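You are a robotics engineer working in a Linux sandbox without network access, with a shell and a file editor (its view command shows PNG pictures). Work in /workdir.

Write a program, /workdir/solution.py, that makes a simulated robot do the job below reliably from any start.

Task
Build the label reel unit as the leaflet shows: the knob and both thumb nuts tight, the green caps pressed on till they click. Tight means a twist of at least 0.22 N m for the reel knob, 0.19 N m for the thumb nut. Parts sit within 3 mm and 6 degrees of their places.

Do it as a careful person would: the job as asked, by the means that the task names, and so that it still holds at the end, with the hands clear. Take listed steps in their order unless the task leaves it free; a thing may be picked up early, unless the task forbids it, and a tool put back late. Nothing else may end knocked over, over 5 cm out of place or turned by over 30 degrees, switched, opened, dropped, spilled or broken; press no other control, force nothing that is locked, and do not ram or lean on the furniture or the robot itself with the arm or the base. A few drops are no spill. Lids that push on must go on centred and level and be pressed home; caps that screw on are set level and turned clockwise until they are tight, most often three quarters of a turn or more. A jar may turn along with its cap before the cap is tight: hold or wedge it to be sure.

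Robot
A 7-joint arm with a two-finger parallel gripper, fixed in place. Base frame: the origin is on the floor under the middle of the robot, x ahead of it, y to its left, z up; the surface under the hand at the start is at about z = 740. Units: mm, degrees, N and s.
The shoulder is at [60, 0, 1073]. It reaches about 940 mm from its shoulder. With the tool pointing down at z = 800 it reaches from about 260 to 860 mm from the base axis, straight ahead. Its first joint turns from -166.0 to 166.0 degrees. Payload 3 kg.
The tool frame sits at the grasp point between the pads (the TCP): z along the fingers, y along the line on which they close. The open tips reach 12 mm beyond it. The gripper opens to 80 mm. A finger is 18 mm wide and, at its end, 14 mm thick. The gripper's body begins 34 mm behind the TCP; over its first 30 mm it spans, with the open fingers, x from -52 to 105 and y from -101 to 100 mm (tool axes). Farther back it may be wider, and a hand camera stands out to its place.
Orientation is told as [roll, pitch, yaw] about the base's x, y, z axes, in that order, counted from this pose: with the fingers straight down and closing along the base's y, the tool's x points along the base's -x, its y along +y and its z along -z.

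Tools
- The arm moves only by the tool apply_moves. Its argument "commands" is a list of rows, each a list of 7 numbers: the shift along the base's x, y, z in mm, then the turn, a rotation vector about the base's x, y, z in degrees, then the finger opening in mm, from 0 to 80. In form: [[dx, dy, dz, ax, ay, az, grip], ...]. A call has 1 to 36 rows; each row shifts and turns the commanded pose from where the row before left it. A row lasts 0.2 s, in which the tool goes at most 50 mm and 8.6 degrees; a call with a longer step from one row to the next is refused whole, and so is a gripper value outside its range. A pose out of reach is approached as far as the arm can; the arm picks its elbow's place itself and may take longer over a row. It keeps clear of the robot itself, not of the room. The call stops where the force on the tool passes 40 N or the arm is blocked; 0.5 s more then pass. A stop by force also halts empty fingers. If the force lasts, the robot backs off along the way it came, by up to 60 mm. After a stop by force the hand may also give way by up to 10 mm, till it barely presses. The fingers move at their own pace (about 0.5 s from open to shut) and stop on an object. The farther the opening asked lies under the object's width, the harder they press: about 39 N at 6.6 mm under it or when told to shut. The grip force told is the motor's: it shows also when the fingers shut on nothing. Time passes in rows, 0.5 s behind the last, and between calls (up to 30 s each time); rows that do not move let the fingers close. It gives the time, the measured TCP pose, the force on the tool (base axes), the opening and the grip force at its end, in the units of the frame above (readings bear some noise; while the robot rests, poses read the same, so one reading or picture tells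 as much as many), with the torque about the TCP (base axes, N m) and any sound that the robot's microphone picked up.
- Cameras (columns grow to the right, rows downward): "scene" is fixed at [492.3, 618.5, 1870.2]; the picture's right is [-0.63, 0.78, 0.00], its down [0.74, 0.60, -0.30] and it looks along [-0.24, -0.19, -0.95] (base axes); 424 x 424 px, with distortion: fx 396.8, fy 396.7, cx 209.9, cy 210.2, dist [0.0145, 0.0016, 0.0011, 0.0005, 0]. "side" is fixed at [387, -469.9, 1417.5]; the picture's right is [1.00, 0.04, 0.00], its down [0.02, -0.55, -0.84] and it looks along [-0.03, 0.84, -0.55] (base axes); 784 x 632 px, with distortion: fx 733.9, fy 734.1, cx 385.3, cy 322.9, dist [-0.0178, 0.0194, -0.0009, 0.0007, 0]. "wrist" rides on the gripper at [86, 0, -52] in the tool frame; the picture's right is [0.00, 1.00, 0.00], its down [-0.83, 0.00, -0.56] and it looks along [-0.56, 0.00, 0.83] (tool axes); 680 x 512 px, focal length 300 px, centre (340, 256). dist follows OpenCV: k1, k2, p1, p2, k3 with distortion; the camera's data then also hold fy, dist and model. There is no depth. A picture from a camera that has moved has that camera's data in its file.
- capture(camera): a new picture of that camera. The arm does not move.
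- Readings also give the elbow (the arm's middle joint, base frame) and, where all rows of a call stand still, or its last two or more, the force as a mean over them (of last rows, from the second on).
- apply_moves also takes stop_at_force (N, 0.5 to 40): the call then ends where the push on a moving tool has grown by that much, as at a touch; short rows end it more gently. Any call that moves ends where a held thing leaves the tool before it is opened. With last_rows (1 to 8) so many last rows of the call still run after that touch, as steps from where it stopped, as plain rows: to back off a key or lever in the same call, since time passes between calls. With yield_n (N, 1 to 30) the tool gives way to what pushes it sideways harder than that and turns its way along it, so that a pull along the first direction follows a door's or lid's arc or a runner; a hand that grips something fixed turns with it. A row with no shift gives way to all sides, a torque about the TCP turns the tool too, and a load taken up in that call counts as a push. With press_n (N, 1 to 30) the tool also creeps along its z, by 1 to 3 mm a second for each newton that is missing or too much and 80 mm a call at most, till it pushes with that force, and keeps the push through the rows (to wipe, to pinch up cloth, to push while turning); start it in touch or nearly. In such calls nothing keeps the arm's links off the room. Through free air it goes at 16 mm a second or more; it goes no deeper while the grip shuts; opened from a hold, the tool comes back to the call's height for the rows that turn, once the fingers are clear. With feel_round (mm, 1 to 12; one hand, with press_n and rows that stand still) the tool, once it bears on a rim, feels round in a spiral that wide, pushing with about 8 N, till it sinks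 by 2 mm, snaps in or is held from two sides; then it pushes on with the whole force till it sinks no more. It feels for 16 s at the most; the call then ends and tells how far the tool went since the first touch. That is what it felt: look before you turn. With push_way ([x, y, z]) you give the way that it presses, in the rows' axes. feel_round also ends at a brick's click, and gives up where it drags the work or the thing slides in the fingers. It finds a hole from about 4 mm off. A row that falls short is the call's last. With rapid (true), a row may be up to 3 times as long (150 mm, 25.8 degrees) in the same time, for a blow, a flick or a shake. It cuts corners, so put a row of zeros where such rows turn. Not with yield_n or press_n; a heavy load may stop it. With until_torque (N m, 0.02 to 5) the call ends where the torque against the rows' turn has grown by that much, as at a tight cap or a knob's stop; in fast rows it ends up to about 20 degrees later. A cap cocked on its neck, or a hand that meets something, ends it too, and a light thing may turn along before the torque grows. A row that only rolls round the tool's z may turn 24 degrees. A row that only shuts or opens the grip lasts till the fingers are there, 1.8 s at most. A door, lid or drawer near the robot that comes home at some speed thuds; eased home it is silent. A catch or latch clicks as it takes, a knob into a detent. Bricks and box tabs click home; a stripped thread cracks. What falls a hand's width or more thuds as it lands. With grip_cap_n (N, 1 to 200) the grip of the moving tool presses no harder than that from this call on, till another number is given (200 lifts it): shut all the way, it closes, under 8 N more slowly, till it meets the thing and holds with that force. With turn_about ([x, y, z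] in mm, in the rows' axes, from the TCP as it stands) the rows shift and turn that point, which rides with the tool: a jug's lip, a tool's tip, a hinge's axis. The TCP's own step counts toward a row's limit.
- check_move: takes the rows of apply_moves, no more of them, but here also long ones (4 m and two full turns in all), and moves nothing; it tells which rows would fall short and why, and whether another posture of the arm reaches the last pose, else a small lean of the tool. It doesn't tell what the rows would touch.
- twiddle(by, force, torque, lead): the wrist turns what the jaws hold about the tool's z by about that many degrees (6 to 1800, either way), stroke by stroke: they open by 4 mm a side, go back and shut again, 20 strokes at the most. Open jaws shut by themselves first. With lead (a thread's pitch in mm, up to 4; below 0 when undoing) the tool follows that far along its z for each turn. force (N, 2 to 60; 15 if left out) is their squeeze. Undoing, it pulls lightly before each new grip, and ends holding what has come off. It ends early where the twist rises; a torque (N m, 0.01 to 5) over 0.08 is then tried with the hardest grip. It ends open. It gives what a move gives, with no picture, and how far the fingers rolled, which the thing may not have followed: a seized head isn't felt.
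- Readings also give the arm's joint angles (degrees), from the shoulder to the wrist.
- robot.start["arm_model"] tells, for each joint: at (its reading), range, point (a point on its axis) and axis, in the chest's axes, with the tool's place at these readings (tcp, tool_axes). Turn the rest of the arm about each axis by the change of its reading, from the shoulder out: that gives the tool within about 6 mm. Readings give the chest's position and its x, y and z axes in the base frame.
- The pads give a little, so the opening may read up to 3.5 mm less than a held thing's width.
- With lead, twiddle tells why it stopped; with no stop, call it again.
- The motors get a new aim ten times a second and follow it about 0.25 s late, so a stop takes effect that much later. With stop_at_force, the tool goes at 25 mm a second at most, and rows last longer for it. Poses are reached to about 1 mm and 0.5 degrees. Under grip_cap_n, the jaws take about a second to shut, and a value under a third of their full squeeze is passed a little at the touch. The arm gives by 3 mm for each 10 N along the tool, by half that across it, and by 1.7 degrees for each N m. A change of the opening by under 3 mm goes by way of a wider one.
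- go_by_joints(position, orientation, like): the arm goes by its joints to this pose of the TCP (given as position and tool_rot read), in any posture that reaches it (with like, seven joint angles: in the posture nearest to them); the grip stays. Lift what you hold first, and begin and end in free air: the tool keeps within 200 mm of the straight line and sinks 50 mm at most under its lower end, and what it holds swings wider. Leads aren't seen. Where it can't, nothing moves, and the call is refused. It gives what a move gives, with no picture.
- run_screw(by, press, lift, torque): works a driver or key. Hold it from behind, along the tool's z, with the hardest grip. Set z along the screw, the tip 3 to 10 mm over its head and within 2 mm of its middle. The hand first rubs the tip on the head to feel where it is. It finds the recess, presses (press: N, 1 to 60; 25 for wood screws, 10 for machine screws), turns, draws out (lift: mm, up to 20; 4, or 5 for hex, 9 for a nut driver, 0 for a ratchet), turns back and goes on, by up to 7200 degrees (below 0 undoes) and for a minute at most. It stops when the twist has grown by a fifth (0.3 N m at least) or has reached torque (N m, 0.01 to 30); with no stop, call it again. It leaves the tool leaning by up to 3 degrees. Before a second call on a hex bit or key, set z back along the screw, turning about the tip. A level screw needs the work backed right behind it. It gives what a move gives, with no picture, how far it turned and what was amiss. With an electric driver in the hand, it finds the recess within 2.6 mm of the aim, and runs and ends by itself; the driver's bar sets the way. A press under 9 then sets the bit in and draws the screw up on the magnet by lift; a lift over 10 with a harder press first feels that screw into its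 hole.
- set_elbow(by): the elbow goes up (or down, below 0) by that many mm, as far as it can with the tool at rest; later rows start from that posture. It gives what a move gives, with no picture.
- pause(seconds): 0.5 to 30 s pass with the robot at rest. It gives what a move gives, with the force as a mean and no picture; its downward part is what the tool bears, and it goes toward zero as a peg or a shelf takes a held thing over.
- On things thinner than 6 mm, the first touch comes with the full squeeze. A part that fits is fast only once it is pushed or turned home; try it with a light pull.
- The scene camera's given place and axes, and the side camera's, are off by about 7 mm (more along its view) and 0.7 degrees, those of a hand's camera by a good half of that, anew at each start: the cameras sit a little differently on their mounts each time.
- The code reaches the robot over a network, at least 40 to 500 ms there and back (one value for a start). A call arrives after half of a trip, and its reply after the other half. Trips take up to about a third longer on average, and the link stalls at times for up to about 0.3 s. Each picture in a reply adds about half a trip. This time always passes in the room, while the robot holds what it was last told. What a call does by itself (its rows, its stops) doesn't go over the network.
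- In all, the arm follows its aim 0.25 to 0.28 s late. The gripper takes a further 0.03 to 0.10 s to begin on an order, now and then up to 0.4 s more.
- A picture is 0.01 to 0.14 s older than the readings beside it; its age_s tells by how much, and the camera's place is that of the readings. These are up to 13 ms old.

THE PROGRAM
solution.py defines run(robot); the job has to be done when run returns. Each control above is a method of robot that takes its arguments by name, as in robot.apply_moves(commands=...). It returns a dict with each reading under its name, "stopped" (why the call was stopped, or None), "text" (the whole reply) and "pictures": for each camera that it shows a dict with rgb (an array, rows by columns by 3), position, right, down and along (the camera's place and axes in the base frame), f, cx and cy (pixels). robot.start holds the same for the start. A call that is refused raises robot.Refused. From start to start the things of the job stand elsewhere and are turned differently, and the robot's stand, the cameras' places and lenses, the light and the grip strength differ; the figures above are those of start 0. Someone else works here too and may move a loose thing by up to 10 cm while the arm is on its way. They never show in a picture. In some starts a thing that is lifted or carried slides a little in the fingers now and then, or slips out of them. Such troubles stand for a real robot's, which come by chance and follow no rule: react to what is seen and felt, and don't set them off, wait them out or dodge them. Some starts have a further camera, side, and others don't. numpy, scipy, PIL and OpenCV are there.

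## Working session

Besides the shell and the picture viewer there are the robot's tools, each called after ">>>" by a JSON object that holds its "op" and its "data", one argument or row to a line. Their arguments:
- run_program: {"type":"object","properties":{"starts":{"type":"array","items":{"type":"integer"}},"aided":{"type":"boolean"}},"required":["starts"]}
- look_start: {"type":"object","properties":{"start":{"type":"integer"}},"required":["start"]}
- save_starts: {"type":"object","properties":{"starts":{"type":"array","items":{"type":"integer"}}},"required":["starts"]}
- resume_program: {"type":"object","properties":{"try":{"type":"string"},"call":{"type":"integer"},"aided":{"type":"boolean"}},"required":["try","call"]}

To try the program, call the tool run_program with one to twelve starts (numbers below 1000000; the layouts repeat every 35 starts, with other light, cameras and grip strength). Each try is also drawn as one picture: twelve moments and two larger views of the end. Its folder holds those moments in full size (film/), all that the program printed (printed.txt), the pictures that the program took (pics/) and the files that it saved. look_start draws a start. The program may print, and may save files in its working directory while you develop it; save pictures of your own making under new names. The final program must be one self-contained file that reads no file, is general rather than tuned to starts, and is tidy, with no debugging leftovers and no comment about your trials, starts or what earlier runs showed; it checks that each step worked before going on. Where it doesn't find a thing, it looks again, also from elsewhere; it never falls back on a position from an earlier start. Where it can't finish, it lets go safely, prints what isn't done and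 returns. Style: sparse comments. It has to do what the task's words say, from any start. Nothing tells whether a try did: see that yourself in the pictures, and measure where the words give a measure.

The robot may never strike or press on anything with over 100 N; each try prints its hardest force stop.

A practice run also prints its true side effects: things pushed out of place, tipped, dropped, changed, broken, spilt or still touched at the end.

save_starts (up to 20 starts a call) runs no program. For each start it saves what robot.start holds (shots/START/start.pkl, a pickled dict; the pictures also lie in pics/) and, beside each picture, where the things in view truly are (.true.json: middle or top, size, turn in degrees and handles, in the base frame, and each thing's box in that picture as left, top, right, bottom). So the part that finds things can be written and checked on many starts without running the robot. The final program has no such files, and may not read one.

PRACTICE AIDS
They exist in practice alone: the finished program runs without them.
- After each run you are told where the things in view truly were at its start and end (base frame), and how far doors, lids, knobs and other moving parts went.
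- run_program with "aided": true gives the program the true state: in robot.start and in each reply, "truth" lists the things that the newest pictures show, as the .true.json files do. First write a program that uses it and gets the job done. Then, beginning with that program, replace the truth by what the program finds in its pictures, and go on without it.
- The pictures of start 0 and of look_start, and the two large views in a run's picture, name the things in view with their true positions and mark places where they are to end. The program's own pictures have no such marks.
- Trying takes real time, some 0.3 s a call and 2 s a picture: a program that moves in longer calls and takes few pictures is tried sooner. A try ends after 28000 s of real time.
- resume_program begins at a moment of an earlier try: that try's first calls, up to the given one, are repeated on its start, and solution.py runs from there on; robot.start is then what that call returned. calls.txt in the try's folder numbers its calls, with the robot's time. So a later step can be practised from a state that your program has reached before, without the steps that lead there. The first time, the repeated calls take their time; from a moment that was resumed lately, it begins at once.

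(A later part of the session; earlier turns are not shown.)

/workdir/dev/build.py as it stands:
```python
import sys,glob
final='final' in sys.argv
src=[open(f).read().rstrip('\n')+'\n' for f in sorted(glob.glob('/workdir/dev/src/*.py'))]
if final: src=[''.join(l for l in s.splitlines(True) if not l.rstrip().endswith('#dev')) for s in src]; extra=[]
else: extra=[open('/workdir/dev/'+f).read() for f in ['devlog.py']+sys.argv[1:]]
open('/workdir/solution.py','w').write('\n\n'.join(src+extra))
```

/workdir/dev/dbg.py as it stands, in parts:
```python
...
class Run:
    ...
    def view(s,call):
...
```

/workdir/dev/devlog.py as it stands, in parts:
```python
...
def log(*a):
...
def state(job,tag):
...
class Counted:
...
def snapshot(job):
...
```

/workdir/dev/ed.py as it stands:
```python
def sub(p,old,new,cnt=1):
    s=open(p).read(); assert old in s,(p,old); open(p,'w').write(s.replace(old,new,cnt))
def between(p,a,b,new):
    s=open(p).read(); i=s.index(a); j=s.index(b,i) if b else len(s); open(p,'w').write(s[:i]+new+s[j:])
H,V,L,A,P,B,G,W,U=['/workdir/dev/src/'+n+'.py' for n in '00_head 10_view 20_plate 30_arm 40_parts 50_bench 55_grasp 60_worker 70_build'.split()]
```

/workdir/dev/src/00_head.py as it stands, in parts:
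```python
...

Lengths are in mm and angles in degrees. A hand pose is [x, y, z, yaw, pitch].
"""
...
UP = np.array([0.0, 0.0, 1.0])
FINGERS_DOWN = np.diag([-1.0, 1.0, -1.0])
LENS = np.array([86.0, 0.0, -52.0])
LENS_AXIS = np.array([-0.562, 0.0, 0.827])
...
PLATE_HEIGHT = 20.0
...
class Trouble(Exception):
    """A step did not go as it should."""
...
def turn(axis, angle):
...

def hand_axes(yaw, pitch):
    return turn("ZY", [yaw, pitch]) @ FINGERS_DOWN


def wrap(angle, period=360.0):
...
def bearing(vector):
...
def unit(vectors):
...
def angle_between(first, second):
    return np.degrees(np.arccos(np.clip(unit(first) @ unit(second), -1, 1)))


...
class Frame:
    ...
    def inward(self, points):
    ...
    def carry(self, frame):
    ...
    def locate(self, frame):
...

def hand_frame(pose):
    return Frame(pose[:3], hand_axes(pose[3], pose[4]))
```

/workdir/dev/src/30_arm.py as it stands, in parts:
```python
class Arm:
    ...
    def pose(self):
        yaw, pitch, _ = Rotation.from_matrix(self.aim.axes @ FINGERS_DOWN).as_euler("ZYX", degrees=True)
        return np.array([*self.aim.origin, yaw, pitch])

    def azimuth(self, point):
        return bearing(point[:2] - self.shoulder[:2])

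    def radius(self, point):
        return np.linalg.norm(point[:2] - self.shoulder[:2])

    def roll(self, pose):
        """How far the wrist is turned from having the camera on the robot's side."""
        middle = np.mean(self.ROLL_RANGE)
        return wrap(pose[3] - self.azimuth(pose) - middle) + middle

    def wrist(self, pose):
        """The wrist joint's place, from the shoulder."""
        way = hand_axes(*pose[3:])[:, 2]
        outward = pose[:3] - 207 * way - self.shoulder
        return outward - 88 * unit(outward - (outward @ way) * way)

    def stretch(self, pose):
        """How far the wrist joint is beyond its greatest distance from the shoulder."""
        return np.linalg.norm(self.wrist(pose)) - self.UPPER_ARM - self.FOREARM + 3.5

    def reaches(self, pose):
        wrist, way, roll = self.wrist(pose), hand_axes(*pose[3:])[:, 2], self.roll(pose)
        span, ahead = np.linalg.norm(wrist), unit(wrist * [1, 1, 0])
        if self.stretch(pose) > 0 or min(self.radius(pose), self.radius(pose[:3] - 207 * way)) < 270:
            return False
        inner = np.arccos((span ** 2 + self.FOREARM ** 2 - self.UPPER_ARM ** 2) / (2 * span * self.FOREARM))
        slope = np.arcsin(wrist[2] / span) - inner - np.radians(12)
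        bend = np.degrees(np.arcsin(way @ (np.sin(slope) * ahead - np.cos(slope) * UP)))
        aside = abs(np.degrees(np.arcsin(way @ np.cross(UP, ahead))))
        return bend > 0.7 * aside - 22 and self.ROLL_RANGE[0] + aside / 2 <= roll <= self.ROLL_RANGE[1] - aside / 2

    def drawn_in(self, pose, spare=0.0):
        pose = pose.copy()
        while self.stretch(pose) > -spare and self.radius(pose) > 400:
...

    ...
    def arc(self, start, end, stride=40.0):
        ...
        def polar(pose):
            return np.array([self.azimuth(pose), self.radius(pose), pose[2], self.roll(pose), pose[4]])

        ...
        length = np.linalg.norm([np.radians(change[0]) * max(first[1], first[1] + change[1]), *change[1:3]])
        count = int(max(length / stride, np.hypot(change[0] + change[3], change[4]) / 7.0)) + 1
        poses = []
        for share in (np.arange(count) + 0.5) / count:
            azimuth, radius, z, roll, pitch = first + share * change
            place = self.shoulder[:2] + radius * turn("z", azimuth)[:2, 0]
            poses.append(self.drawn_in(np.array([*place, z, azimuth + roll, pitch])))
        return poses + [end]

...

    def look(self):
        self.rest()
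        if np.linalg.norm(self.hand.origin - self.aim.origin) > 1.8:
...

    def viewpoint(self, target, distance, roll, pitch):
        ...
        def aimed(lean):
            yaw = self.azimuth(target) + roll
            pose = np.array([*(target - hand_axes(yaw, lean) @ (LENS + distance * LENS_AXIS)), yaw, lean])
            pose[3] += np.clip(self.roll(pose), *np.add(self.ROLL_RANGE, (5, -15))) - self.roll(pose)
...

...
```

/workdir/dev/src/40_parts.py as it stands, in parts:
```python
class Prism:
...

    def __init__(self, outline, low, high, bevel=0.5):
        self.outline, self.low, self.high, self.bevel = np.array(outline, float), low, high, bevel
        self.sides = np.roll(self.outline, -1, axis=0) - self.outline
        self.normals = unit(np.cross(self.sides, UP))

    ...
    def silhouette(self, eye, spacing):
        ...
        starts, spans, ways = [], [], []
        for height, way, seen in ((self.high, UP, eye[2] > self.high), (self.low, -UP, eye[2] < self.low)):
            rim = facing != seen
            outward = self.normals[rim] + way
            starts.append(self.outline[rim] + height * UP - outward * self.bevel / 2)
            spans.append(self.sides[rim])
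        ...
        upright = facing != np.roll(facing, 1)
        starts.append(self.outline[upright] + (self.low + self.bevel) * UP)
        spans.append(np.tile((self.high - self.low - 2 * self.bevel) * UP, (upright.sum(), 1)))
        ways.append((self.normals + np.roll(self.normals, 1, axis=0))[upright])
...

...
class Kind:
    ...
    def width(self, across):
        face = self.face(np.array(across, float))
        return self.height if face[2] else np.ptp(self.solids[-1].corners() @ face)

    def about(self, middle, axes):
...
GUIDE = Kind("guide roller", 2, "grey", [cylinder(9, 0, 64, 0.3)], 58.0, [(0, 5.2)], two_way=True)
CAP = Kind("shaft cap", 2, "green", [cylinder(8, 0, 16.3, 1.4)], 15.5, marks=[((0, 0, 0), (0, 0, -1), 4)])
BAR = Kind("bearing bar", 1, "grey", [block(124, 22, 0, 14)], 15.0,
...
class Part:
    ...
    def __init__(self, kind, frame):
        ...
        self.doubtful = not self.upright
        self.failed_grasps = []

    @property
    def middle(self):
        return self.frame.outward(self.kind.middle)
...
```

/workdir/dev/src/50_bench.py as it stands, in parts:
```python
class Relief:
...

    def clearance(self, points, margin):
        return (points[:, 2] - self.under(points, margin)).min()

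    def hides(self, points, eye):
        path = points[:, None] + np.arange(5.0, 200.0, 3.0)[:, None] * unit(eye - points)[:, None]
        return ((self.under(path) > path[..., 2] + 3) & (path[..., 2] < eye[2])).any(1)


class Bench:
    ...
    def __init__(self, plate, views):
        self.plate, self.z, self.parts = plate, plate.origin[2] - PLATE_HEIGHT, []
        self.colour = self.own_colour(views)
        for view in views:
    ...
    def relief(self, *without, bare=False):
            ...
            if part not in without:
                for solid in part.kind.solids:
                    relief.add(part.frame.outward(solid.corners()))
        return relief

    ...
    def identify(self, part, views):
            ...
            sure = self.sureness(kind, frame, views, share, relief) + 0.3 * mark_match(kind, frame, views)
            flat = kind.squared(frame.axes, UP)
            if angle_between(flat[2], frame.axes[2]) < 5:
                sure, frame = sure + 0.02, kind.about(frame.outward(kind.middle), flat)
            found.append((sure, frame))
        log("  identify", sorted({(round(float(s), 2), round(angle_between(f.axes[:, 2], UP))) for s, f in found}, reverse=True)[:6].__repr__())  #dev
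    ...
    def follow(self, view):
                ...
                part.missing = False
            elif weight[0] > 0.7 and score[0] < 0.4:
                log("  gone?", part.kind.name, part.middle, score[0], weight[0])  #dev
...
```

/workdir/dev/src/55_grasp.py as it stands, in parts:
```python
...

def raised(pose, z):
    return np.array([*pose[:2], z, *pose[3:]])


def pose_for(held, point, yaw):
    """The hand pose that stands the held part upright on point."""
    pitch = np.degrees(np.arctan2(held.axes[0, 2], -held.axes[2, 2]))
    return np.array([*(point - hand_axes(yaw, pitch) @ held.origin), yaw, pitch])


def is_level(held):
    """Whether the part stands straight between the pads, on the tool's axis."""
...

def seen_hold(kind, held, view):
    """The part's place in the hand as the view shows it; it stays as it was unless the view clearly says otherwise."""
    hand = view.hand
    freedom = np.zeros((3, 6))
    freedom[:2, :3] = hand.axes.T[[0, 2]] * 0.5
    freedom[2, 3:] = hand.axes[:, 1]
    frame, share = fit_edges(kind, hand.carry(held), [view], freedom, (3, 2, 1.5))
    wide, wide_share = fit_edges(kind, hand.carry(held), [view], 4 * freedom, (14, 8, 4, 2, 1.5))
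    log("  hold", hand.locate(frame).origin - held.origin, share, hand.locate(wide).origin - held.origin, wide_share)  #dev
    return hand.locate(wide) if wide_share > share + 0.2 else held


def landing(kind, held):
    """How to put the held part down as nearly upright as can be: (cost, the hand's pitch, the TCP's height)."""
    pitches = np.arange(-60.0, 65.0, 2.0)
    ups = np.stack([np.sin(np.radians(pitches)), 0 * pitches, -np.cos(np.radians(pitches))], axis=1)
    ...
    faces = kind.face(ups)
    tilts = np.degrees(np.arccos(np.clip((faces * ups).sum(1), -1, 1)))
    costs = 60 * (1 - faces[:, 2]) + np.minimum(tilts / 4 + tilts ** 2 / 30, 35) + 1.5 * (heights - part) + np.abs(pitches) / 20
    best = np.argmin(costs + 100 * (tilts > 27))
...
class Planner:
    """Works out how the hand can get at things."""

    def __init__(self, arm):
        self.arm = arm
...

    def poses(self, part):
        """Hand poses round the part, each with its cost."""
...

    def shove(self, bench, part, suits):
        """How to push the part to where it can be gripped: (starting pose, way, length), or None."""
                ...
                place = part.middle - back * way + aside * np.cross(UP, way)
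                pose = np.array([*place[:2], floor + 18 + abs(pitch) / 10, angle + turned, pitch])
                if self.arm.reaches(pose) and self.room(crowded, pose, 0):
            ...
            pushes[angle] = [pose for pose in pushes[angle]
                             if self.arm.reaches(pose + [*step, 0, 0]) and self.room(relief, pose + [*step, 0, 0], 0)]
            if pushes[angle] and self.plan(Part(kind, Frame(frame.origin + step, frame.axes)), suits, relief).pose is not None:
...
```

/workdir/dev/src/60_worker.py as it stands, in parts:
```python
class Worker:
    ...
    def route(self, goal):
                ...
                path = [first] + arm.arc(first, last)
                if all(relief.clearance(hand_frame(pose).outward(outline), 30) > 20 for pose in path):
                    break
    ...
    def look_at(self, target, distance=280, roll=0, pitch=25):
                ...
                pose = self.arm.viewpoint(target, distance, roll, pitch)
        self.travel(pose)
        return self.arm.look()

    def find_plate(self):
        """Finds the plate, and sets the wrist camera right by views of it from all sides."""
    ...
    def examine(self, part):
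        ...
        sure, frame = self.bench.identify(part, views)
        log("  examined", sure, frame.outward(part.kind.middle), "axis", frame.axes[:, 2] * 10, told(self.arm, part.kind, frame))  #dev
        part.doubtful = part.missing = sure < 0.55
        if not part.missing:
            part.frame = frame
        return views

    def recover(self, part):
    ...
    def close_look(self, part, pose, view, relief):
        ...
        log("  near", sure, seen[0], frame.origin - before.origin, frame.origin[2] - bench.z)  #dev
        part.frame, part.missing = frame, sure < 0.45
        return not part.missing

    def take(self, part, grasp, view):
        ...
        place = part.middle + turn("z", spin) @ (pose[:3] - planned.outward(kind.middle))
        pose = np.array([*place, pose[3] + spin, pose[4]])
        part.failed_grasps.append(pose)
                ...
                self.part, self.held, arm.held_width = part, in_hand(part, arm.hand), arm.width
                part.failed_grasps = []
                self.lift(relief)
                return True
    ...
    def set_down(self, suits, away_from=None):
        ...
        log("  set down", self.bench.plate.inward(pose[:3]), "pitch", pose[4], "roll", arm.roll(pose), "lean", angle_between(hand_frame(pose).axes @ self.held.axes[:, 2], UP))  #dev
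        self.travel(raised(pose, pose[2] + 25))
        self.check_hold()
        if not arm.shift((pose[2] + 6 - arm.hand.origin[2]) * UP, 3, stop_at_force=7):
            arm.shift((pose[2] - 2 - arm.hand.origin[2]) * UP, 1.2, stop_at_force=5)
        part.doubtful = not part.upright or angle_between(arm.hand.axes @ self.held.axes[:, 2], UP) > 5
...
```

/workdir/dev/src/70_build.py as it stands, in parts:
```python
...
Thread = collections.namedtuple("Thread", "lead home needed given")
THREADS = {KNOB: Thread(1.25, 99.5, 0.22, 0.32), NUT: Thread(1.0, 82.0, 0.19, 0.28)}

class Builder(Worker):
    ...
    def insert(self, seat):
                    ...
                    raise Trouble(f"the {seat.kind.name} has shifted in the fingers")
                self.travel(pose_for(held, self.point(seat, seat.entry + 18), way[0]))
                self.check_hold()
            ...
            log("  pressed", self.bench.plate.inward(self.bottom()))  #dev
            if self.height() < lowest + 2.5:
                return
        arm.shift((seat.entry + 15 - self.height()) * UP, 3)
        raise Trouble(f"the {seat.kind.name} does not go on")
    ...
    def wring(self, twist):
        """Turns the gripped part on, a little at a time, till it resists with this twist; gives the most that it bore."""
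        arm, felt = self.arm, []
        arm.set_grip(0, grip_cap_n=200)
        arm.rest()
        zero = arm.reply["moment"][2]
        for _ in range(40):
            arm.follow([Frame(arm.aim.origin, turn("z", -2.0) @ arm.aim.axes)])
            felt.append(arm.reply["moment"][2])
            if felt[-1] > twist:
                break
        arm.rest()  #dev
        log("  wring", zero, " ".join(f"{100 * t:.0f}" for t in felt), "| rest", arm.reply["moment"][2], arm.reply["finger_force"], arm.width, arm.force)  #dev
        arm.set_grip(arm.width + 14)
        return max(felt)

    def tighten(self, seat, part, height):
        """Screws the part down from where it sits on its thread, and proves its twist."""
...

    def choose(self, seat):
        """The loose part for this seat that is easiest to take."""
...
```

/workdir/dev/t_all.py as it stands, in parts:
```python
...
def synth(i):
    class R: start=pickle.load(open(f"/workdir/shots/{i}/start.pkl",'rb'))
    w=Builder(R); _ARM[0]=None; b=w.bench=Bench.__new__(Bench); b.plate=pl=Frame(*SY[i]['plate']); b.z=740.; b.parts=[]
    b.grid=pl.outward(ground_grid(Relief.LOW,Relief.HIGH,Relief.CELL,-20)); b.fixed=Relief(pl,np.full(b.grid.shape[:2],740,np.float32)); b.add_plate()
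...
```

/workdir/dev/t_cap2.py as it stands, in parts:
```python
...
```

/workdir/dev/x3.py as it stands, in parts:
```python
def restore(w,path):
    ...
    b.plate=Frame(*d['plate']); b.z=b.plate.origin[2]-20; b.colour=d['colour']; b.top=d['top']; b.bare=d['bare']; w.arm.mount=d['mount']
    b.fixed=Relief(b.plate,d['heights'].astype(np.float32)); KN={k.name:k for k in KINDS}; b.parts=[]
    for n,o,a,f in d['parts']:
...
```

View /workdir/dev/t.png

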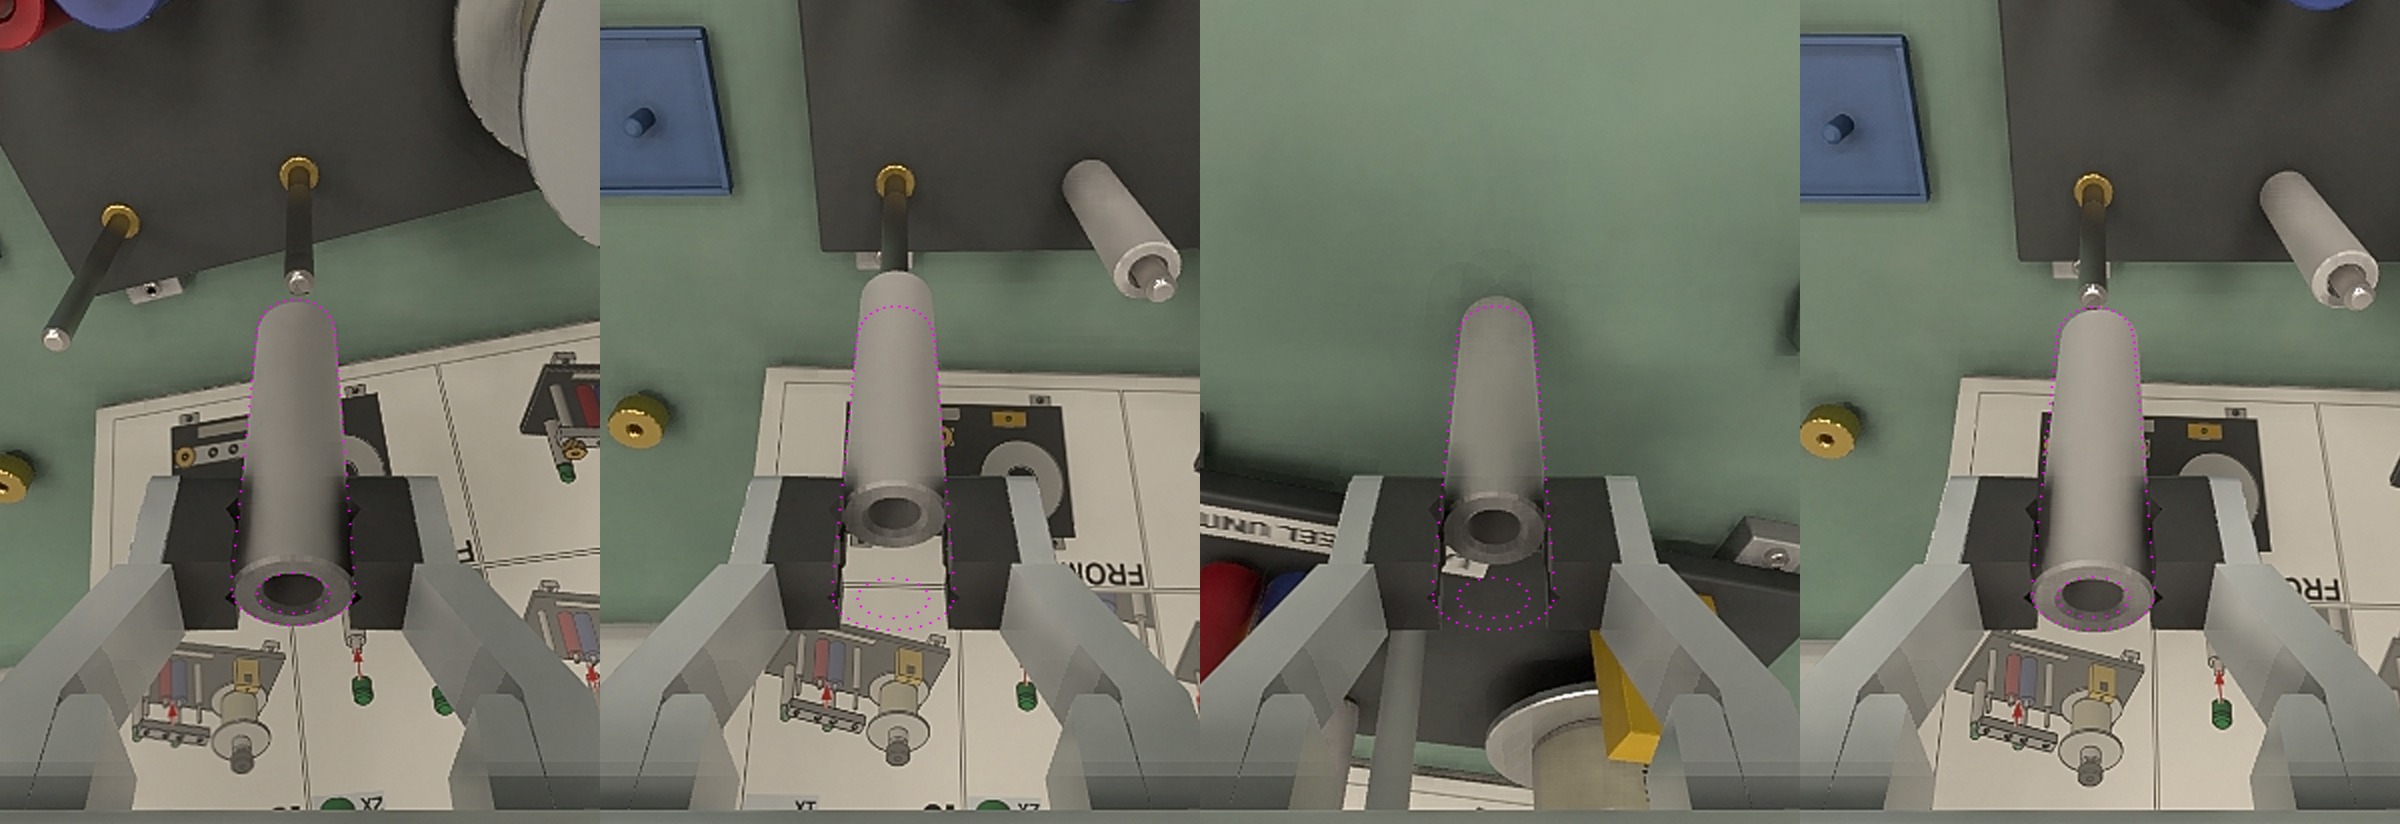

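```bash
cd /workdir; cp -r dev/src dev/src_016; cat > /tmp/e.py <<'E'
exec(open('/workdir/dev/ed.py').read())
sub(H,"A hand pose is [x, y, z, yaw, pitch].","A hand pose is [x, y, z, yaw, pitch, cant].")
sub(H,'''def hand_axes(yaw, pitch):
    return turn("ZY", [yaw, pitch]) @ FINGERS_DOWN
''','''def hand_axes(yaw, pitch, cant=0.0):
    return turn("ZYX", np.transpose([yaw, pitch, cant])) @ FINGERS_DOWN
''')
sub(H,'''def hand_frame(pose):
    return Frame(pose[:3], hand_axes(pose[3], pose[4]))''','''def hand_pose(point, yaw, pitch, cant=0.0):
    return np.array([*point, yaw, pitch, cant])


def hand_frame(pose):
    return Frame(pose[:3], hand_axes(*pose[3:]))


def raised(pose, z):
    return np.array([*pose[:2], z, *pose[3:]])''')
sub(H,"return np.degrees(np.arccos(np.clip(unit(first) @ unit(second), -1, 1)))","return np.degrees(np.arccos(np.clip((unit(first) * unit(second)).sum(-1), -1, 1)))")
sub(A,'''        yaw, pitch, _ = Rotation.from_matrix(self.aim.axes @ FINGERS_DOWN).as_euler("ZYX", degrees=True)
        return np.array([*self.aim.origin, yaw, pitch])
''','''        return hand_pose(self.aim.origin, *Rotation.from_matrix(self.aim.axes @ FINGERS_DOWN).as_euler("ZYX", degrees=True))
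''')
between(A,"    def azimuth(","    def drawn_in",'''    def azimuth(self, point):
        return bearing(point[:2].T.T - self.shoulder[:2]) if point.ndim == 1 else bearing((point[:, :2] - self.shoulder[:2]).T)

    def radius(self, point):
        return np.linalg.norm(point[..., :2] - self.shoulder[:2], axis=-1)

    def roll(self, pose):
        """How far the wrist is turned from having the camera on the robot's side."""
        middle = np.mean(self.ROLL_RANGE)
        return wrap(pose[..., 3] - self.azimuth(pose) - middle) + middle

    def wrist(self, pose):
        """The wrist joint's place, from the shoulder."""
        way = hand_axes(*pose.T[3:])[..., 2]
        outward = pose[..., :3] - 207 * way - self.shoulder
        return outward - 88 * unit(outward - (outward * way).sum(-1, keepdims=True) * way)

    def stretch(self, pose):
        """How far the wrist joint is beyond its greatest distance from the shoulder."""
        return np.linalg.norm(self.wrist(pose), axis=-1) - self.UPPER_ARM - self.FOREARM + 3.5

    def reaches(self, pose):
        """Whether the arm can take this pose, or each of these poses."""
        wrist, way, roll = self.wrist(pose), hand_axes(*pose.T[3:])[..., 2], self.roll(pose)
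        span, ahead = np.linalg.norm(wrist, axis=-1), unit(wrist * [1, 1, 0])
        inner = np.arccos(np.minimum((span ** 2 + self.FOREARM ** 2 - self.UPPER_ARM ** 2) / (2 * span * self.FOREARM), 1))
        slope = (np.arcsin(wrist[..., 2] / span) - inner - np.radians(12))[..., None]
        bend = 90 - angle_between(way, np.sin(slope) * ahead - np.cos(slope) * UP)
        aside = np.abs(90 - angle_between(way, np.cross(UP, ahead)))
        near = np.minimum(self.radius(pose), self.radius(pose[..., :3] - 207 * way)) < 270
        turns = (roll >= self.ROLL_RANGE[0] + aside / 2) & (roll <= self.ROLL_RANGE[1] - aside / 2)
        return (self.stretch(pose) <= 0) & ~near & turns & (bend > 0.7 * aside - 22)

''')
sub(A,"        return bearing(point[:2].T.T - self.shoulder[:2]) if point.ndim == 1 else bearing((point[:, :2] - self.shoulder[:2]).T)","        return bearing((point[..., :2] - self.shoulder[:2]).T)")
sub(A,"pose[2], self.roll(pose), pose[4]])","pose[2], self.roll(pose), *pose[4:]])")
sub(A,"np.hypot(change[0] + change[3], change[4]) / 7.0","np.linalg.norm([change[0] + change[3], *change[4:]]) / 7.0")
sub(A,"azimuth, radius, z, roll, pitch = first + share * change","azimuth, radius, z, roll, *lean = first + share * change")
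sub(A,"np.array([*place, z, azimuth + roll, pitch])","hand_pose([*place, z], azimuth + roll, *lean)")
sub(A,"pose = np.array([*(target - hand_axes(yaw, lean) @ (LENS + distance * LENS_AXIS)), yaw, lean])","pose = hand_pose(target - hand_axes(yaw, lean) @ (LENS + distance * LENS_AXIS), yaw, lean)")
sub(A,'''    def look(self):
''','''    def raise_elbow(self):
        if abs(self.reply["joint angles"][2]) > 35:
            self.read(self.robot.set_elbow(by=300))
            log("  elbow", self.reply["joint angles"], self.hand.origin - self.aim.origin)  #dev

    def look(self):
''')
# parts
sub(P,'''    def __init__(self, outline, low, high, bevel=0.5):
        self.outline, self.low, self.high, self.bevel = np.array(outline, float), low, high, bevel
''','''    def __init__(self, outline, low, high, bevel=0.5):
        self.outline, self.low, self.high = np.array(outline, float), low, high
        self.bevels = np.broadcast_to(bevel, 2)
''')
sub(P,'''        for height, way, seen in ((self.high, UP, eye[2] > self.high), (self.low, -UP, eye[2] < self.low)):
            rim = facing != seen
''','''        for height, way, bevel in zip((self.low, self.high), (-UP, UP), self.bevels):
            rim = facing != ((eye[2] - height) * way[2] > 0)
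''')
sub(P,"outward * self.bevel / 2","outward * bevel / 2")
sub(P,"(self.low + self.bevel) * UP","(self.low + self.bevels[0]) * UP")
sub(P,"(self.high - self.low - 2 * self.bevel)","(self.high - self.low - self.bevels.sum())")
sub(P,"[cylinder(8, 0, 16.3, 1.4)]","[cylinder(8, 0, 16.3, (0.4, 2.0))]")
sub(P,"        self.failed_grasps = []\n","        self.failed_grasps, self.doubts = [], 0\n")
sub(P,'''    @property
    def upright(self):''','''    def convinced(self, sure, enough):
        """Whether a sighting this sure will do; less is asked after each one that did not."""
        self.missing = sure < max(enough - 0.05 * self.doubts, 0.45)
        self.doubts += self.missing
        return not self.missing

    @property
    def upright(self):''')
sub(B,'''            flat = kind.squared(frame.axes, UP)
            if angle_between(flat[2], frame.axes[2]) < 5:
                sure, frame = sure + 0.02, kind.about(frame.outward(kind.middle), flat)
''','''            corners = frame.outward(kind.corners)
            sure -= 0.03 * max(self.z - 2 - corners[:, 2].min(), 0)
            flat = kind.squared(frame.axes, UP)
            if angle_between(flat[2], frame.axes[2]) < 5:
                sure, frame = sure + (0.06 if flat[2, 2] > 0.9 else 0.02), kind.about(frame.outward(kind.middle), flat)
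''')
sub(B,"weight[0] > 0.7 and score[0] < 0.4","weight[0] > 0.7 and score[0] < 0.25")
sub(B,'''    def clearance(self, points, margin):
        return (points[:, 2] - self.under(points, margin)).min()
''','''    def clearance(self, points, margin):
        return (points[..., 2] - self.under(points, margin)).min(-1)

    def add_part(self, kind, frame):
        for solid in kind.solids:
            self.add(frame.outward(solid.corners()))
''')
sub(B,'''                for solid in part.kind.solids:
                    relief.add(part.frame.outward(solid.corners()))
''','''                relief.add_part(part.kind, part.frame)
''')
sub(G,'''def raised(pose, z):
    return np.array([*pose[:2], z, *pose[3:]])


''','')
sub(G,"return np.array([*(point - hand_axes(yaw, pitch) @ held.origin), yaw, pitch])","return hand_pose(point - hand_axes(yaw, pitch) @ held.origin, yaw, pitch)")
between(G,"def seen_hold","def landing",'''def seen_hold(kind, held, view):
    """The part's place in the hand as the view shows it; it stays as it was unless the view clearly says otherwise."""
    hand, frame = view.hand, view.hand.carry(held)
    freedom = np.zeros((3, 6))
    freedom[:2, :3] = hand.axes.T[[0, 2]] * 0.5
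    freedom[2, 3:] = hand.axes[:, 1]
    slides = [-slide * UP for slide in (0, 4, 8, 12, 16)] + [side * hand.axes[:, 0] for side in (-10, -5, 5, 10)]
    fits = [fit_edges(kind, Frame(frame.origin + slide, frame.axes), [view], 4 * freedom, (10, 6, 3, 1.5)) for slide in slides]
    moved, share = max(fits, key=lambda fit: fit[1])
    _, unmoved = fit_edges(kind, frame, [view], freedom, (3, 2, 1.5))
    log("  hold", unmoved, hand.locate(moved).origin - held.origin, angle_between(moved.axes[:, 2], frame.axes[:, 2]), share, "SLID" * int(share > unmoved + 0.17))  #dev
    return hand.locate(moved) if share > unmoved + 0.17 else held


''')
sub(G,'''    tilts = np.degrees(np.arccos(np.clip((faces * ups).sum(1), -1, 1)))
''','''    tilts = angle_between(faces, ups)
''')
between(G,"    def poses(","    def shove",'''    def poses(self, part, relief, cramped):
        """Hand poses round the part, with their costs and skews; in a cramped place also canted and off-centre ones."""
        kind, frame, solid = part.kind, part.frame, part.kind.solids[-1]
        if part.upright:
            anchors = [(frame.outward((kind.hold + extra) * UP), extra) for extra in (0.0, 2.0, 4.5)]
        else:
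            inset = min(9.0, (solid.high - solid.low) / 2)
            levels = {solid.low + inset, solid.high - inset, (solid.low + solid.high) / 2}
            anchors = [(frame.outward(level * UP) + rise * UP, rise / 3) for level in levels for rise in (3, 6, 9)]
        offsets = (0,) if not cramped else np.arange(-52, 53, 13) if kind is BAR else (0, 3, -3, 6, -6)
        level_axis = frame.axes[:, 2 if kind.round else np.argmin(np.abs(frame.axes[2]))]
        yaws = np.arange(0, 360, 7.5) + (0 if kind.round and part.upright else bearing(level_axis))
        angles = np.array(list(itertools.product(yaws, np.arange(-35, 51, 5.0), (0, 5, -5, 10, -10) if cramped else (0,))))
        axes = hand_axes(*angles.T)
        across = axes[..., 1] @ frame.axes
        skews = angle_between(across, kind.face(across))
        fit = (skews < 13 + angle_between(frame.axes[2], kind.face(frame.axes[2])) / 2) & (kind.width(across) < 68)
        angles, axes, skews = angles[fit], axes[fit], skews[fit]
        ahead = unit(np.cross(axes[..., 1], UP))
        samples = np.concatenate([points[::9] for points in hand_points(round(kind.width(across).min() + 8))])
        spine = frame.outward(np.arange(solid.low + 1, solid.high - 1)[-25:, None] * UP)
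        found = []
        for (anchor, extra), offset in itertools.product(anchors, offsets if fit.any() else ()):
            poses = np.hstack([anchor + offset * ahead, angles])
            costs = extra + abs(offset) / (8 if kind is BAR else 1.5) + skews / 1.5 + np.abs(angles[:, 1]) / 6
            costs += np.abs(self.arm.roll(poses)) / 60
            costs += sum(8 * (np.abs(wrap(angles[:, 0] - failed[3])) < 20) for failed in part.failed_grasps)
            good = self.arm.reaches(poses) & (np.abs((anchor - part.middle) @ axes[..., 1].T) < 4 + 40 * part.upright)
            if kind.round and part.upright:
                x, _, z = np.moveaxis((spine - poses[:, None, :3]) @ axes, -1, 0)
                good &= ((np.abs(x) < 8) & (z < 11)).sum(1) > 3 + kind.radius / 60 * np.abs(angles[:, 2])
            good[good] = relief.clearance(poses[good, None, :3] + samples @ axes[good].transpose(0, 2, 1), 2) > 1.5
            found += zip(costs[good], poses[good], skews[good])
        return sorted(found, key=lambda entry: entry[0])

    def plan(self, part, suits, relief, thorough=True):
        """The best grasp; one that does not suit the part's seat costs more, as the part must be put down again."""
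        kind, best = part.kind, NO_GRASP
        for cramped in (False, True):
            if cramped and (not thorough or best.cost < (18 if part.upright else np.inf)):
                break
            weighed = 0
            for cost, pose, skew in self.poses(part, relief, cramped):
                if cost >= best.cost or cramped and weighed > 300:
                    break
                hand = hand_frame(pose)
                width = kind.width(hand.axes[:, 1] @ part.frame.axes) + skew / 3
                openings = [(extra + self.ROOM_COSTS[self.room(relief, pose, opening)], opening)
                            for extra, opening in ((0, min(width + 16, 80)), (4, width + 8))]
                extra, opening = min(openings)
                if cost + extra >= best.cost:
                    continue
                held, weighed = in_hand(part, hand), weighed + 1
                if held.outward(kind.corners)[:, 2].min() > -31 or kind is BAR and self.clears(kind, held):
                    cost += extra + (0 if suits(held) else 12 + landing(kind, held)[0])
                    cost += 3 * relief.hides(part.middle[None], hand.outward(LENS) + 40 * UP)[0]
                    best = min(best, Grasp(cost, pose, opening), key=lambda grasp: grasp.cost)
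        return best

    def parking(self, bench, part, held, suits, away_from=None):
        """Where to put the held part down so that it can be taken better: the hand's pose, and the part's frame."""
        arm, kind, relief = self.arm, part.kind, bench.relief(part)
        for finished in bench.unit:
            relief.add_part(*finished)
        _, pitch, height = landing(kind, held)
        spots = bench.plate.outward(ground_grid((-355, -205), (445, 150), 25.0, -PLATE_HEIGHT).reshape(-1, 3))
        spots = spots[(relief.under(spots, int(min(kind.radius, 20)) + 20) < bench.z + 1) & (np.abs(arm.radius(spots) - 560) < 190)]
        crowding = 6 * (relief.under(spots, 70) > bench.z + 10) + np.linalg.norm(spots - arm.hand.origin, axis=1) / 50
        if away_from is not None:
            crowding += 20 * (np.linalg.norm(spots - away_from, axis=1) < 170)
        options, roll = [], arm.roll(arm.pose)
        for index in np.argsort(crowding):
            for change in (0, 45, -45, 90, -90, 135, -135, 180):
                yaw = arm.azimuth(spots[index]) + roll + change
                axes = hand_axes(yaw, pitch)
                pose = hand_pose([*(spots[index] - axes @ held.outward(kind.middle))[:2], bench.z + height], yaw, pitch)
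                frame = kind.resting(spots[index], kind.squared(axes @ held.axes, UP))
                skin = frame.outward(kind.skin)
                if (relief.under(skin, 14) > bench.z + 1).any() or not bench.covers(2 * skin - spots[index]).all():
                    continue
                margin = arm.reaches(pose) and self.room(relief, raised(pose, pose[2] + 4), arm.width + 14)
                if margin >= 4:
                    grasp = self.plan(Part(kind, frame), suits, relief, thorough=False)
                    options.append((min(grasp.cost, 300) + crowding[index] + 3 * (margin < 8), pose, frame))
                    if grasp.cost < 4 or kind.round and frame.axes[2, 2] > 0.9:
                        break
            least = min((option[0] for option in options), default=np.inf)
            if least < crowding[index] + 4 or len(options) >= (12 if least < 300 else 60):
                break
        if not options:
            raise Trouble(f"there is no free spot for the {kind.name}")
        return min(options, key=lambda option: option[0])[1:]

''')
sub(G," or kind is BAR and self.clears(kind, held):",":")
sub(G,'''    """Works out how the hand can get at things."""
''','''    """Works out how the hand can get at things."""
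    ROOM_COSTS = {0: np.inf, 2: 13, 4: 5, 8: 1.5, 14: 0}
''')
sub(P,'''        return self.height if face[2] else np.ptp(self.solids[-1].corners() @ face)
''','''        return np.where(face[..., 2] != 0, self.height, np.ptp(face @ self.solids[-1].corners().T, axis=-1))[()]
''')
sub(B,"        self.plate, self.z, self.parts = plate, plate.origin[2] - PLATE_HEIGHT, []\n","        self.plate, self.z, self.parts, self.unit = plate, plate.origin[2] - PLATE_HEIGHT, [], []\n")
sub(G,"pose = np.array([*place[:2], floor + 18 + abs(pitch) / 10, angle + turned, pitch])","pose = hand_pose([*place[:2], floor + 18 + abs(pitch) / 10], angle + turned, pitch)")
sub(G,"[*step, 0, 0]","[*step, 0, 0, 0]",9)
sub(W,"pose = np.array([*place, pose[3] + spin, pose[4]])","pose = hand_pose(place, pose[3] + spin, *pose[4:])")
sub(W,'''        log("  examined"''','''        found = sure < 0.8 and self.bench.find(part.kind, views, (part.middle, 100), part, 0.4)
        if found:
            part.frame = found
            sure, frame = max((sure, frame), self.bench.identify(part, views), key=lambda entry: entry[0])
        log("  examined"''')
sub(W,'''        part.doubtful = part.missing = sure < 0.55
        if not part.missing:
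            part.frame = frame
''','''        if part.convinced(sure, 0.7):
            part.frame = frame
        part.doubtful = part.missing
''')
sub(W,'''        part.frame, part.missing = frame, sure < 0.45
        return not part.missing
''','''        part.frame = frame
        return part.convinced(sure, 0.62)
''')
sub(W,"                part.failed_grasps = []\n","                part.failed_grasps, part.doubts = [], 0\n")
sub(W,'''        self.travel(pose)
        return self.arm.look()
''','''        self.travel(pose)
        self.arm.raise_elbow()
        return self.arm.look()
''')
sub(W,"if all(relief.clearance(hand_frame(pose).outward(outline), 30) > 20 for pose in path):","if all(relief.clearance(hand_frame(pose).outward(outline), 30) > 24 for pose in path):")
sub(W,"self.travel(raised(pose, pose[2] + 25))\n        self.check_hold()\n","self.travel(raised(pose, pose[2] + 25))\n        self.check_hold()\n        pose[2] = max(pose[2], arm.hand.origin[2] + self.bench.z - arm.hand.carry(self.held).outward(part.kind.corners)[:, 2].min())\n")
sub(U,"seat.entry + 18), way[0]","seat.entry + 24), way[0]")
sub(U,'''            if self.height() < lowest + 2.5:
                return
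        arm.shift''','''            if self.height() < lowest + 2.5 or attempt > 0 and self.height() < seat.entry - 30:
                return
        arm.shift''')
between(U,"        zero = arm.reply","    def tighten",'''        for _ in range(40):
            arm.follow([Frame(arm.aim.origin, turn("z", -2.0) @ arm.aim.axes)])
            felt.append(arm.reply["moment"][2])
            borne = max(borne, sum(felt[-3:]) / 3)
            if borne > twist:
                break
        log("  wring", borne, " ".join(f"{100 * t:.0f}" for t in felt), "|", arm.reply["finger_force"], arm.width, arm.force)  #dev
        arm.set_grip(arm.width + 14)
        return borne

''')
sub(U,"        arm, felt = self.arm, []\n","        arm, felt, borne = self.arm, [], 0.0\n")
sub(U,"Thread(1.25, 99.5, 0.22, 0.32), NUT: Thread(1.0, 82.0, 0.19, 0.28)","Thread(1.25, 99.5, 0.22, 0.33), NUT: Thread(1.0, 82.0, 0.19, 0.28)")
sub(U,'''    def choose(self, seat):''','''    def clear_the_way(self):
        """Puts aside the parts that the growing unit would put out of the hand's reach."""
        bench, plan = self.bench, self.planner.plan
        bench.unit = [(seat.kind, self.frame(seat, seat.height)) for seat in STEPS]
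        future, cornered = bench.relief(*bench.parts), []
        for seat, following in zip(STEPS, STEPS[1:] + STEPS[:1]):
            for part in bench.parts if following.kind is not seat.kind else ():
                if part.kind is seat.kind and part.upright and seat is not STEPS[0]:
                    later = plan(part, any_hold, future).cost
                    if later > 11 and (later == np.inf or plan(part, any_hold, bench.fixed).cost < later - 6):
                        cornered.append((plan(part, any_hold, bench.relief(part)).cost, part, seat))
            future.add_part(seat.kind, self.frame(seat, seat.height))
        return [entry[1:] for entry in sorted(cornered, key=lambda entry: entry[0])]

    def choose(self, seat):''')
sub(G,'''def is_level(held):''','''def any_hold(held):
    return True


def is_level(held):''')
E
python3 /tmp/e.py; sed -i 's/b.fixed=Relief(b.plate,d/b.unit=[]; b.fixed=Relief(b.plate,d/' dev/x3.py; sed -i 's/b.z=740.; b.parts=\[\]/b.z=740.; b.parts=[]; b.unit=[]/' dev/t_all.py
(python3 dev/t_cap2.py > /tmp/cap.txt 2>&1 &)
cat > dev/t_none.py <<'E'
exec(open('/workdir/dev/t_all.py').read().split("if __name__")[0])
for i in map(int,sys.argv[1:] or range(35)):
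    w,b=synth(i); t=time.time(); c=w.clear_the_way(); print(i,f'{time.time()-t:.0f}s',flush=True)
    for part,seat in c:
        g=w.planner.plan(part,any_hold,b.relief(part)); a=w.planner.plan(part,any_hold,b.fixed)
        print('   ',part.kind.name,b.plate.inward(part.middle)[:2].round(),round(g.cost,1),round(a.cost,1),'' if a.pose is None else (np.r_[hand_frame(a.pose).inward(part.middle),a.pose[4:]].round(),w.planner.room(b.fixed,a.pose,a.opening)),flush=True)
E
python3 dev/t_none.py 2 4 5 9 11 13 16 17 27 28 30 32 33; cat /tmp/cap.txt
```

```text
2 6s
    shaft cap [ -8. -89.] 27.1 8.6 (array([ 1.,  0.,  7., -5.,  0.]), 4)
4 10s
    bearing bar [ 17. 118.] 20.0 20.0 (array([-38.,  -1.,  16.,  -5.,   5.]), 4)
5 5s
9 10s
    thumb nut [ 29. 102.] 9.8 9.8 (array([0., 0., 7., 0., 0.]), 4)
11 8s
13 6s
16 17s
    bearing bar [  52. -136.] 10.9 10.9 (array([-50.,  -0.,  17., -10.,   0.]), 8)
    thumb nut [ 23. 101.] 17.4 10.5 (array([-1.,  0., 11.,  5.,  0.]), 4)
    shaft cap [-14.  90.] inf 5.0 (array([0., 0., 7., 0., 0.]), 4)
17 13s
    thumb nut [161. -38.] 12.6 12.6 (array([  4.,   0.,   8., -25.,   0.]), 4)
27 6s
    reel knob [-53. 118.] 6.8 1.6 (array([0., 0., 8., 0., 0.]), 8)
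    bearing bar [ -16. -103.] 12.7 12.7 (array([52., -0.,  8.,  0.,  0.]), 4)
28 8s
    bearing bar [  63. -119.] 22.2 22.2 (array([37., -0., 38., 35.,  0.]), 8)
30 5s
    shaft cap [228. 246.] inf inf 
32 6s
    bearing bar [  16. -108.] 21.1 21.1 (array([-38.,  -0.,  11.,  -5.,   0.]), 4)
33 5s
    shaft cap [ 59. 151.] 8.3 5.1 (array([0., 0., 7., 0., 0.]), 4)
    bearing bar [ -62. -104.] inf inf 
90   identify [(0.98, 90), (0.97, 90), (0.83, 90), (0.68, 34), (0.6, 32), (0.57, 149)]
0   identify [(1.01, 0), (1.0, 0), (0.88, 180), (0.87, 180), (0.86, 180)]
90   identify [(1.1, 90), (0.95, 0), (0.94, 0), (0.92, 0), (0.83, 96), (0.81, 180)]
0   identify [(1.01, 0), (1.0, 0), (0.87, 180), (0.86, 180), (0.85, 180)]
90   identify [(1.09, 90), (0.91, 0), (0.9, 0), (0.87, 90), (0.81, 180), (0.79, 180)]
0   identify [(1.02, 0), (1.0, 0), (0.99, 0), (0.86, 180), (0.85, 180)]
90   identify [(1.11, 90), (0.9, 0), (0.89, 0), (0.88, 90), (0.82, 5), (0.78, 175)]
0   identify [(1.01, 0), (1.0, 0), (0.89, 180), (0.88, 180), (0.87, 180)]
90   identify [(1.09, 90), (0.93, 90), (0.9, 0), (0.89, 0), (0.79, 180), (0.78, 180)]
180   identify [(0.94, 170), (0.91, 169), (0.88, 172), (0.69, 180), (0.65, 0), (0.61, 9)]
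90   identify [(0.99, 90), (0.98, 90), (0.97, 90), (0.79, 59), (0.69, 121), (0.66, 17)]
0   identify [(1.03, 0), (1.01, 0), (0.87, 180), (0.86, 180)]
90   identify [(1.06, 90), (0.91, 0), (0.9, 0), (0.89, 0), (0.83, 97), (0.76, 175)]
0   identify [(1.03, 0), (1.02, 0), (0.87, 180), (0.86, 180)]
90   identify [(1.06, 90), (0.93, 0), (0.92, 0), (0.91, 0), (0.9, 0), (0.88, 90)]
180   identify [(1.05, 180), (1.02, 180), (0.79, 170), (0.78, 180), (0.76, 180), (0.7, 175)]
180   identify [(0.98, 175), (0.96, 180), (0.96, 172), (0.72, 8), (0.71, 171), (0.68, 8)]
90   identify [(1.1, 90), (1.06, 108), (0.94, 72), (0.91, 90), (0.88, 0), (0.86, 0)]
180   identify [(0.94, 171), (0.94, 170), (0.92, 172), (0.92, 169), (0.92, 168), (0.63, 171)]
90   identify [(0.99, 90), (0.97, 90), (0.77, 65), (0.76, 104), (0.71, 17), (0.7, 17)]
180   identify [(0.8, 180), (0.69, 180), (0.61, 174), (0.59, 180), (0.58, 8), (0.57, 8)]
90   identify [(1.12, 90), (0.94, 90), (0.91, 75), (0.87, 69), (0.84, 111), (0.79, 111)]
180   identify [(0.98, 175), (0.98, 172), (0.97, 172), (0.96, 172), (0.65, 9), (0.64, 9)]
90   identify [(1.1, 90), (1.04, 104), (0.93, 90), (0.9, 78), (0.86, 8), (0.83, 7)]
180   identify [(0.71, 166), (0.68, 162), (0.68, 10), (0.66, 10), (0.66, 9), (0.62, 10)]
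180   identify [(0.95, 171), (0.94, 171), (0.93, 171), (0.91, 169), (0.78, 180), (0.63, 10)]
90   identify [(1.0, 90), (0.98, 90), (0.67, 10), (0.66, 11), (0.66, 10), (0.65, 180)]
180   identify [(1.0, 180), (1.0, 175), (0.99, 175), (0.97, 173), (0.96, 173), (0.75, 180)]
90   identify [(1.0, 90), (0.99, 90), (0.69, 17), (0.68, 17), (0.57, 164), (0.57, 162)]
0   identify [(1.03, 0), (1.02, 0), (0.88, 180), (0.87, 180)]
2.805419683456421
```

```bash
cd /workdir; cat > /tmp/e.py <<'E'
exec(open('/workdir/dev/ed.py').read())
sub(G,"((0, min(width + 16, 80)), (4, width + 8))]","((0, min(width + 16, 80)), (4, width + 8), (11, width + 5))]")
sub(G,"kind.width(across).min() + 8","kind.width(across).min() + 5")
E
python3 /tmp/e.py; cat > dev/x7.py <<'E'
def tru(w,kind,near):
    w.arm.look(); ts=[t for t in (w.arm.truth or []) if t['name'].endswith(kind.name)]
    t=min(ts,key=lambda t:np.linalg.norm(t['centre']-near)); return np.array(t['centre']),t['yaw'],t.get('tilt')
def drag(w,part,pitch,force,axis,off=0):
    arm=w.arm; kind=part.kind; b=w.bench; log('== drag',kind.name,pitch,force,axis,off); w.sight(part); rel=b.relief(part)
    top=part.frame.outward([off,0,kind.height]); best=None
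    for roll in (0,45,-45,90,135,180):
      for sg in (1,-1):
        yaw=arm.azimuth(top)+roll; ax=hand_axes(yaw,pitch); tip=ax@np.array([-9*np.sign(pitch),0,12.])
        pose=hand_pose(top-tip,yaw,pitch); way=sg*turn('z',yaw)[:,axis]
        if best is None and all(arm.reaches(pose+[*(s*way),0,0,0]) and w.planner.room(rel,pose+[*(s*way),0,0,0],0)>=4 and (rel.under(part.frame.outward(kind.skin)+s*way,6)<b.z+1).all() for s in (0,20,40)): best=pose,way,sg
    if best is None: log('  no way'); return
    pose,way,sg=best; arm.grip=0.; w.travel(raised(pose,pose[2]+20)); c0=tru(w,kind,part.middle); arm.shift(-16*UP,4); arm.press(force,4); state(w,f'  down {sg}'); h0=arm.hand.origin; log('  height',h0[2]-pose[2])
    rows=arm.rows(arm.line(arm.aim,Frame(arm.aim.origin+40*way,arm.aim.axes),2.5))
    arm.read(w.robot.apply_moves(commands=rows,press_n=force,push_way=[0,0,-1]),adopt=True); state(w,'  dragged'); d=arm.hand.origin-h0
    arm.shift(40*UP,8); c1=tru(w,kind,part.middle+40*way); log('  hand',d,'part',c1[0]-c0[0],'yaw',c1[1]-c0[1],'tilt',c1[2])
    part.frame=Frame(part.frame.origin+(c1[0]-c0[0])*[1,1,0],turn('z',c1[1]-c0[1])@part.frame.axes); part.doubtful=c1[2]>5
def run(robot):
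    w=Builder(Counted(robot))
    try:
        w.survey(); snapshot(w); P=lambda k:sorted([p for p in w.bench.parts if p.kind is k],key=lambda p:abs(w.arm.radius(p.middle)-560))
        drag(w,P(BAR)[0],0,4,1); drag(w,P(BAR)[0],20,4,0)
        drag(w,P(NUT)[0],0,4,0); drag(w,P(NUT)[0],25,3,0); drag(w,P(KNOB)[0],0,3,1)
        drag(w,P(CAP)[0],0,4,0); drag(w,P(CAP)[0],25,3,0); drag(w,P(CAP)[1],25,3,1); drag(w,P(SENSOR)[0],0,4,0)
    except Exception: log(traceback.format_exc())
E
python3 dev/build.py x7.py
```

```text
(no output)
```

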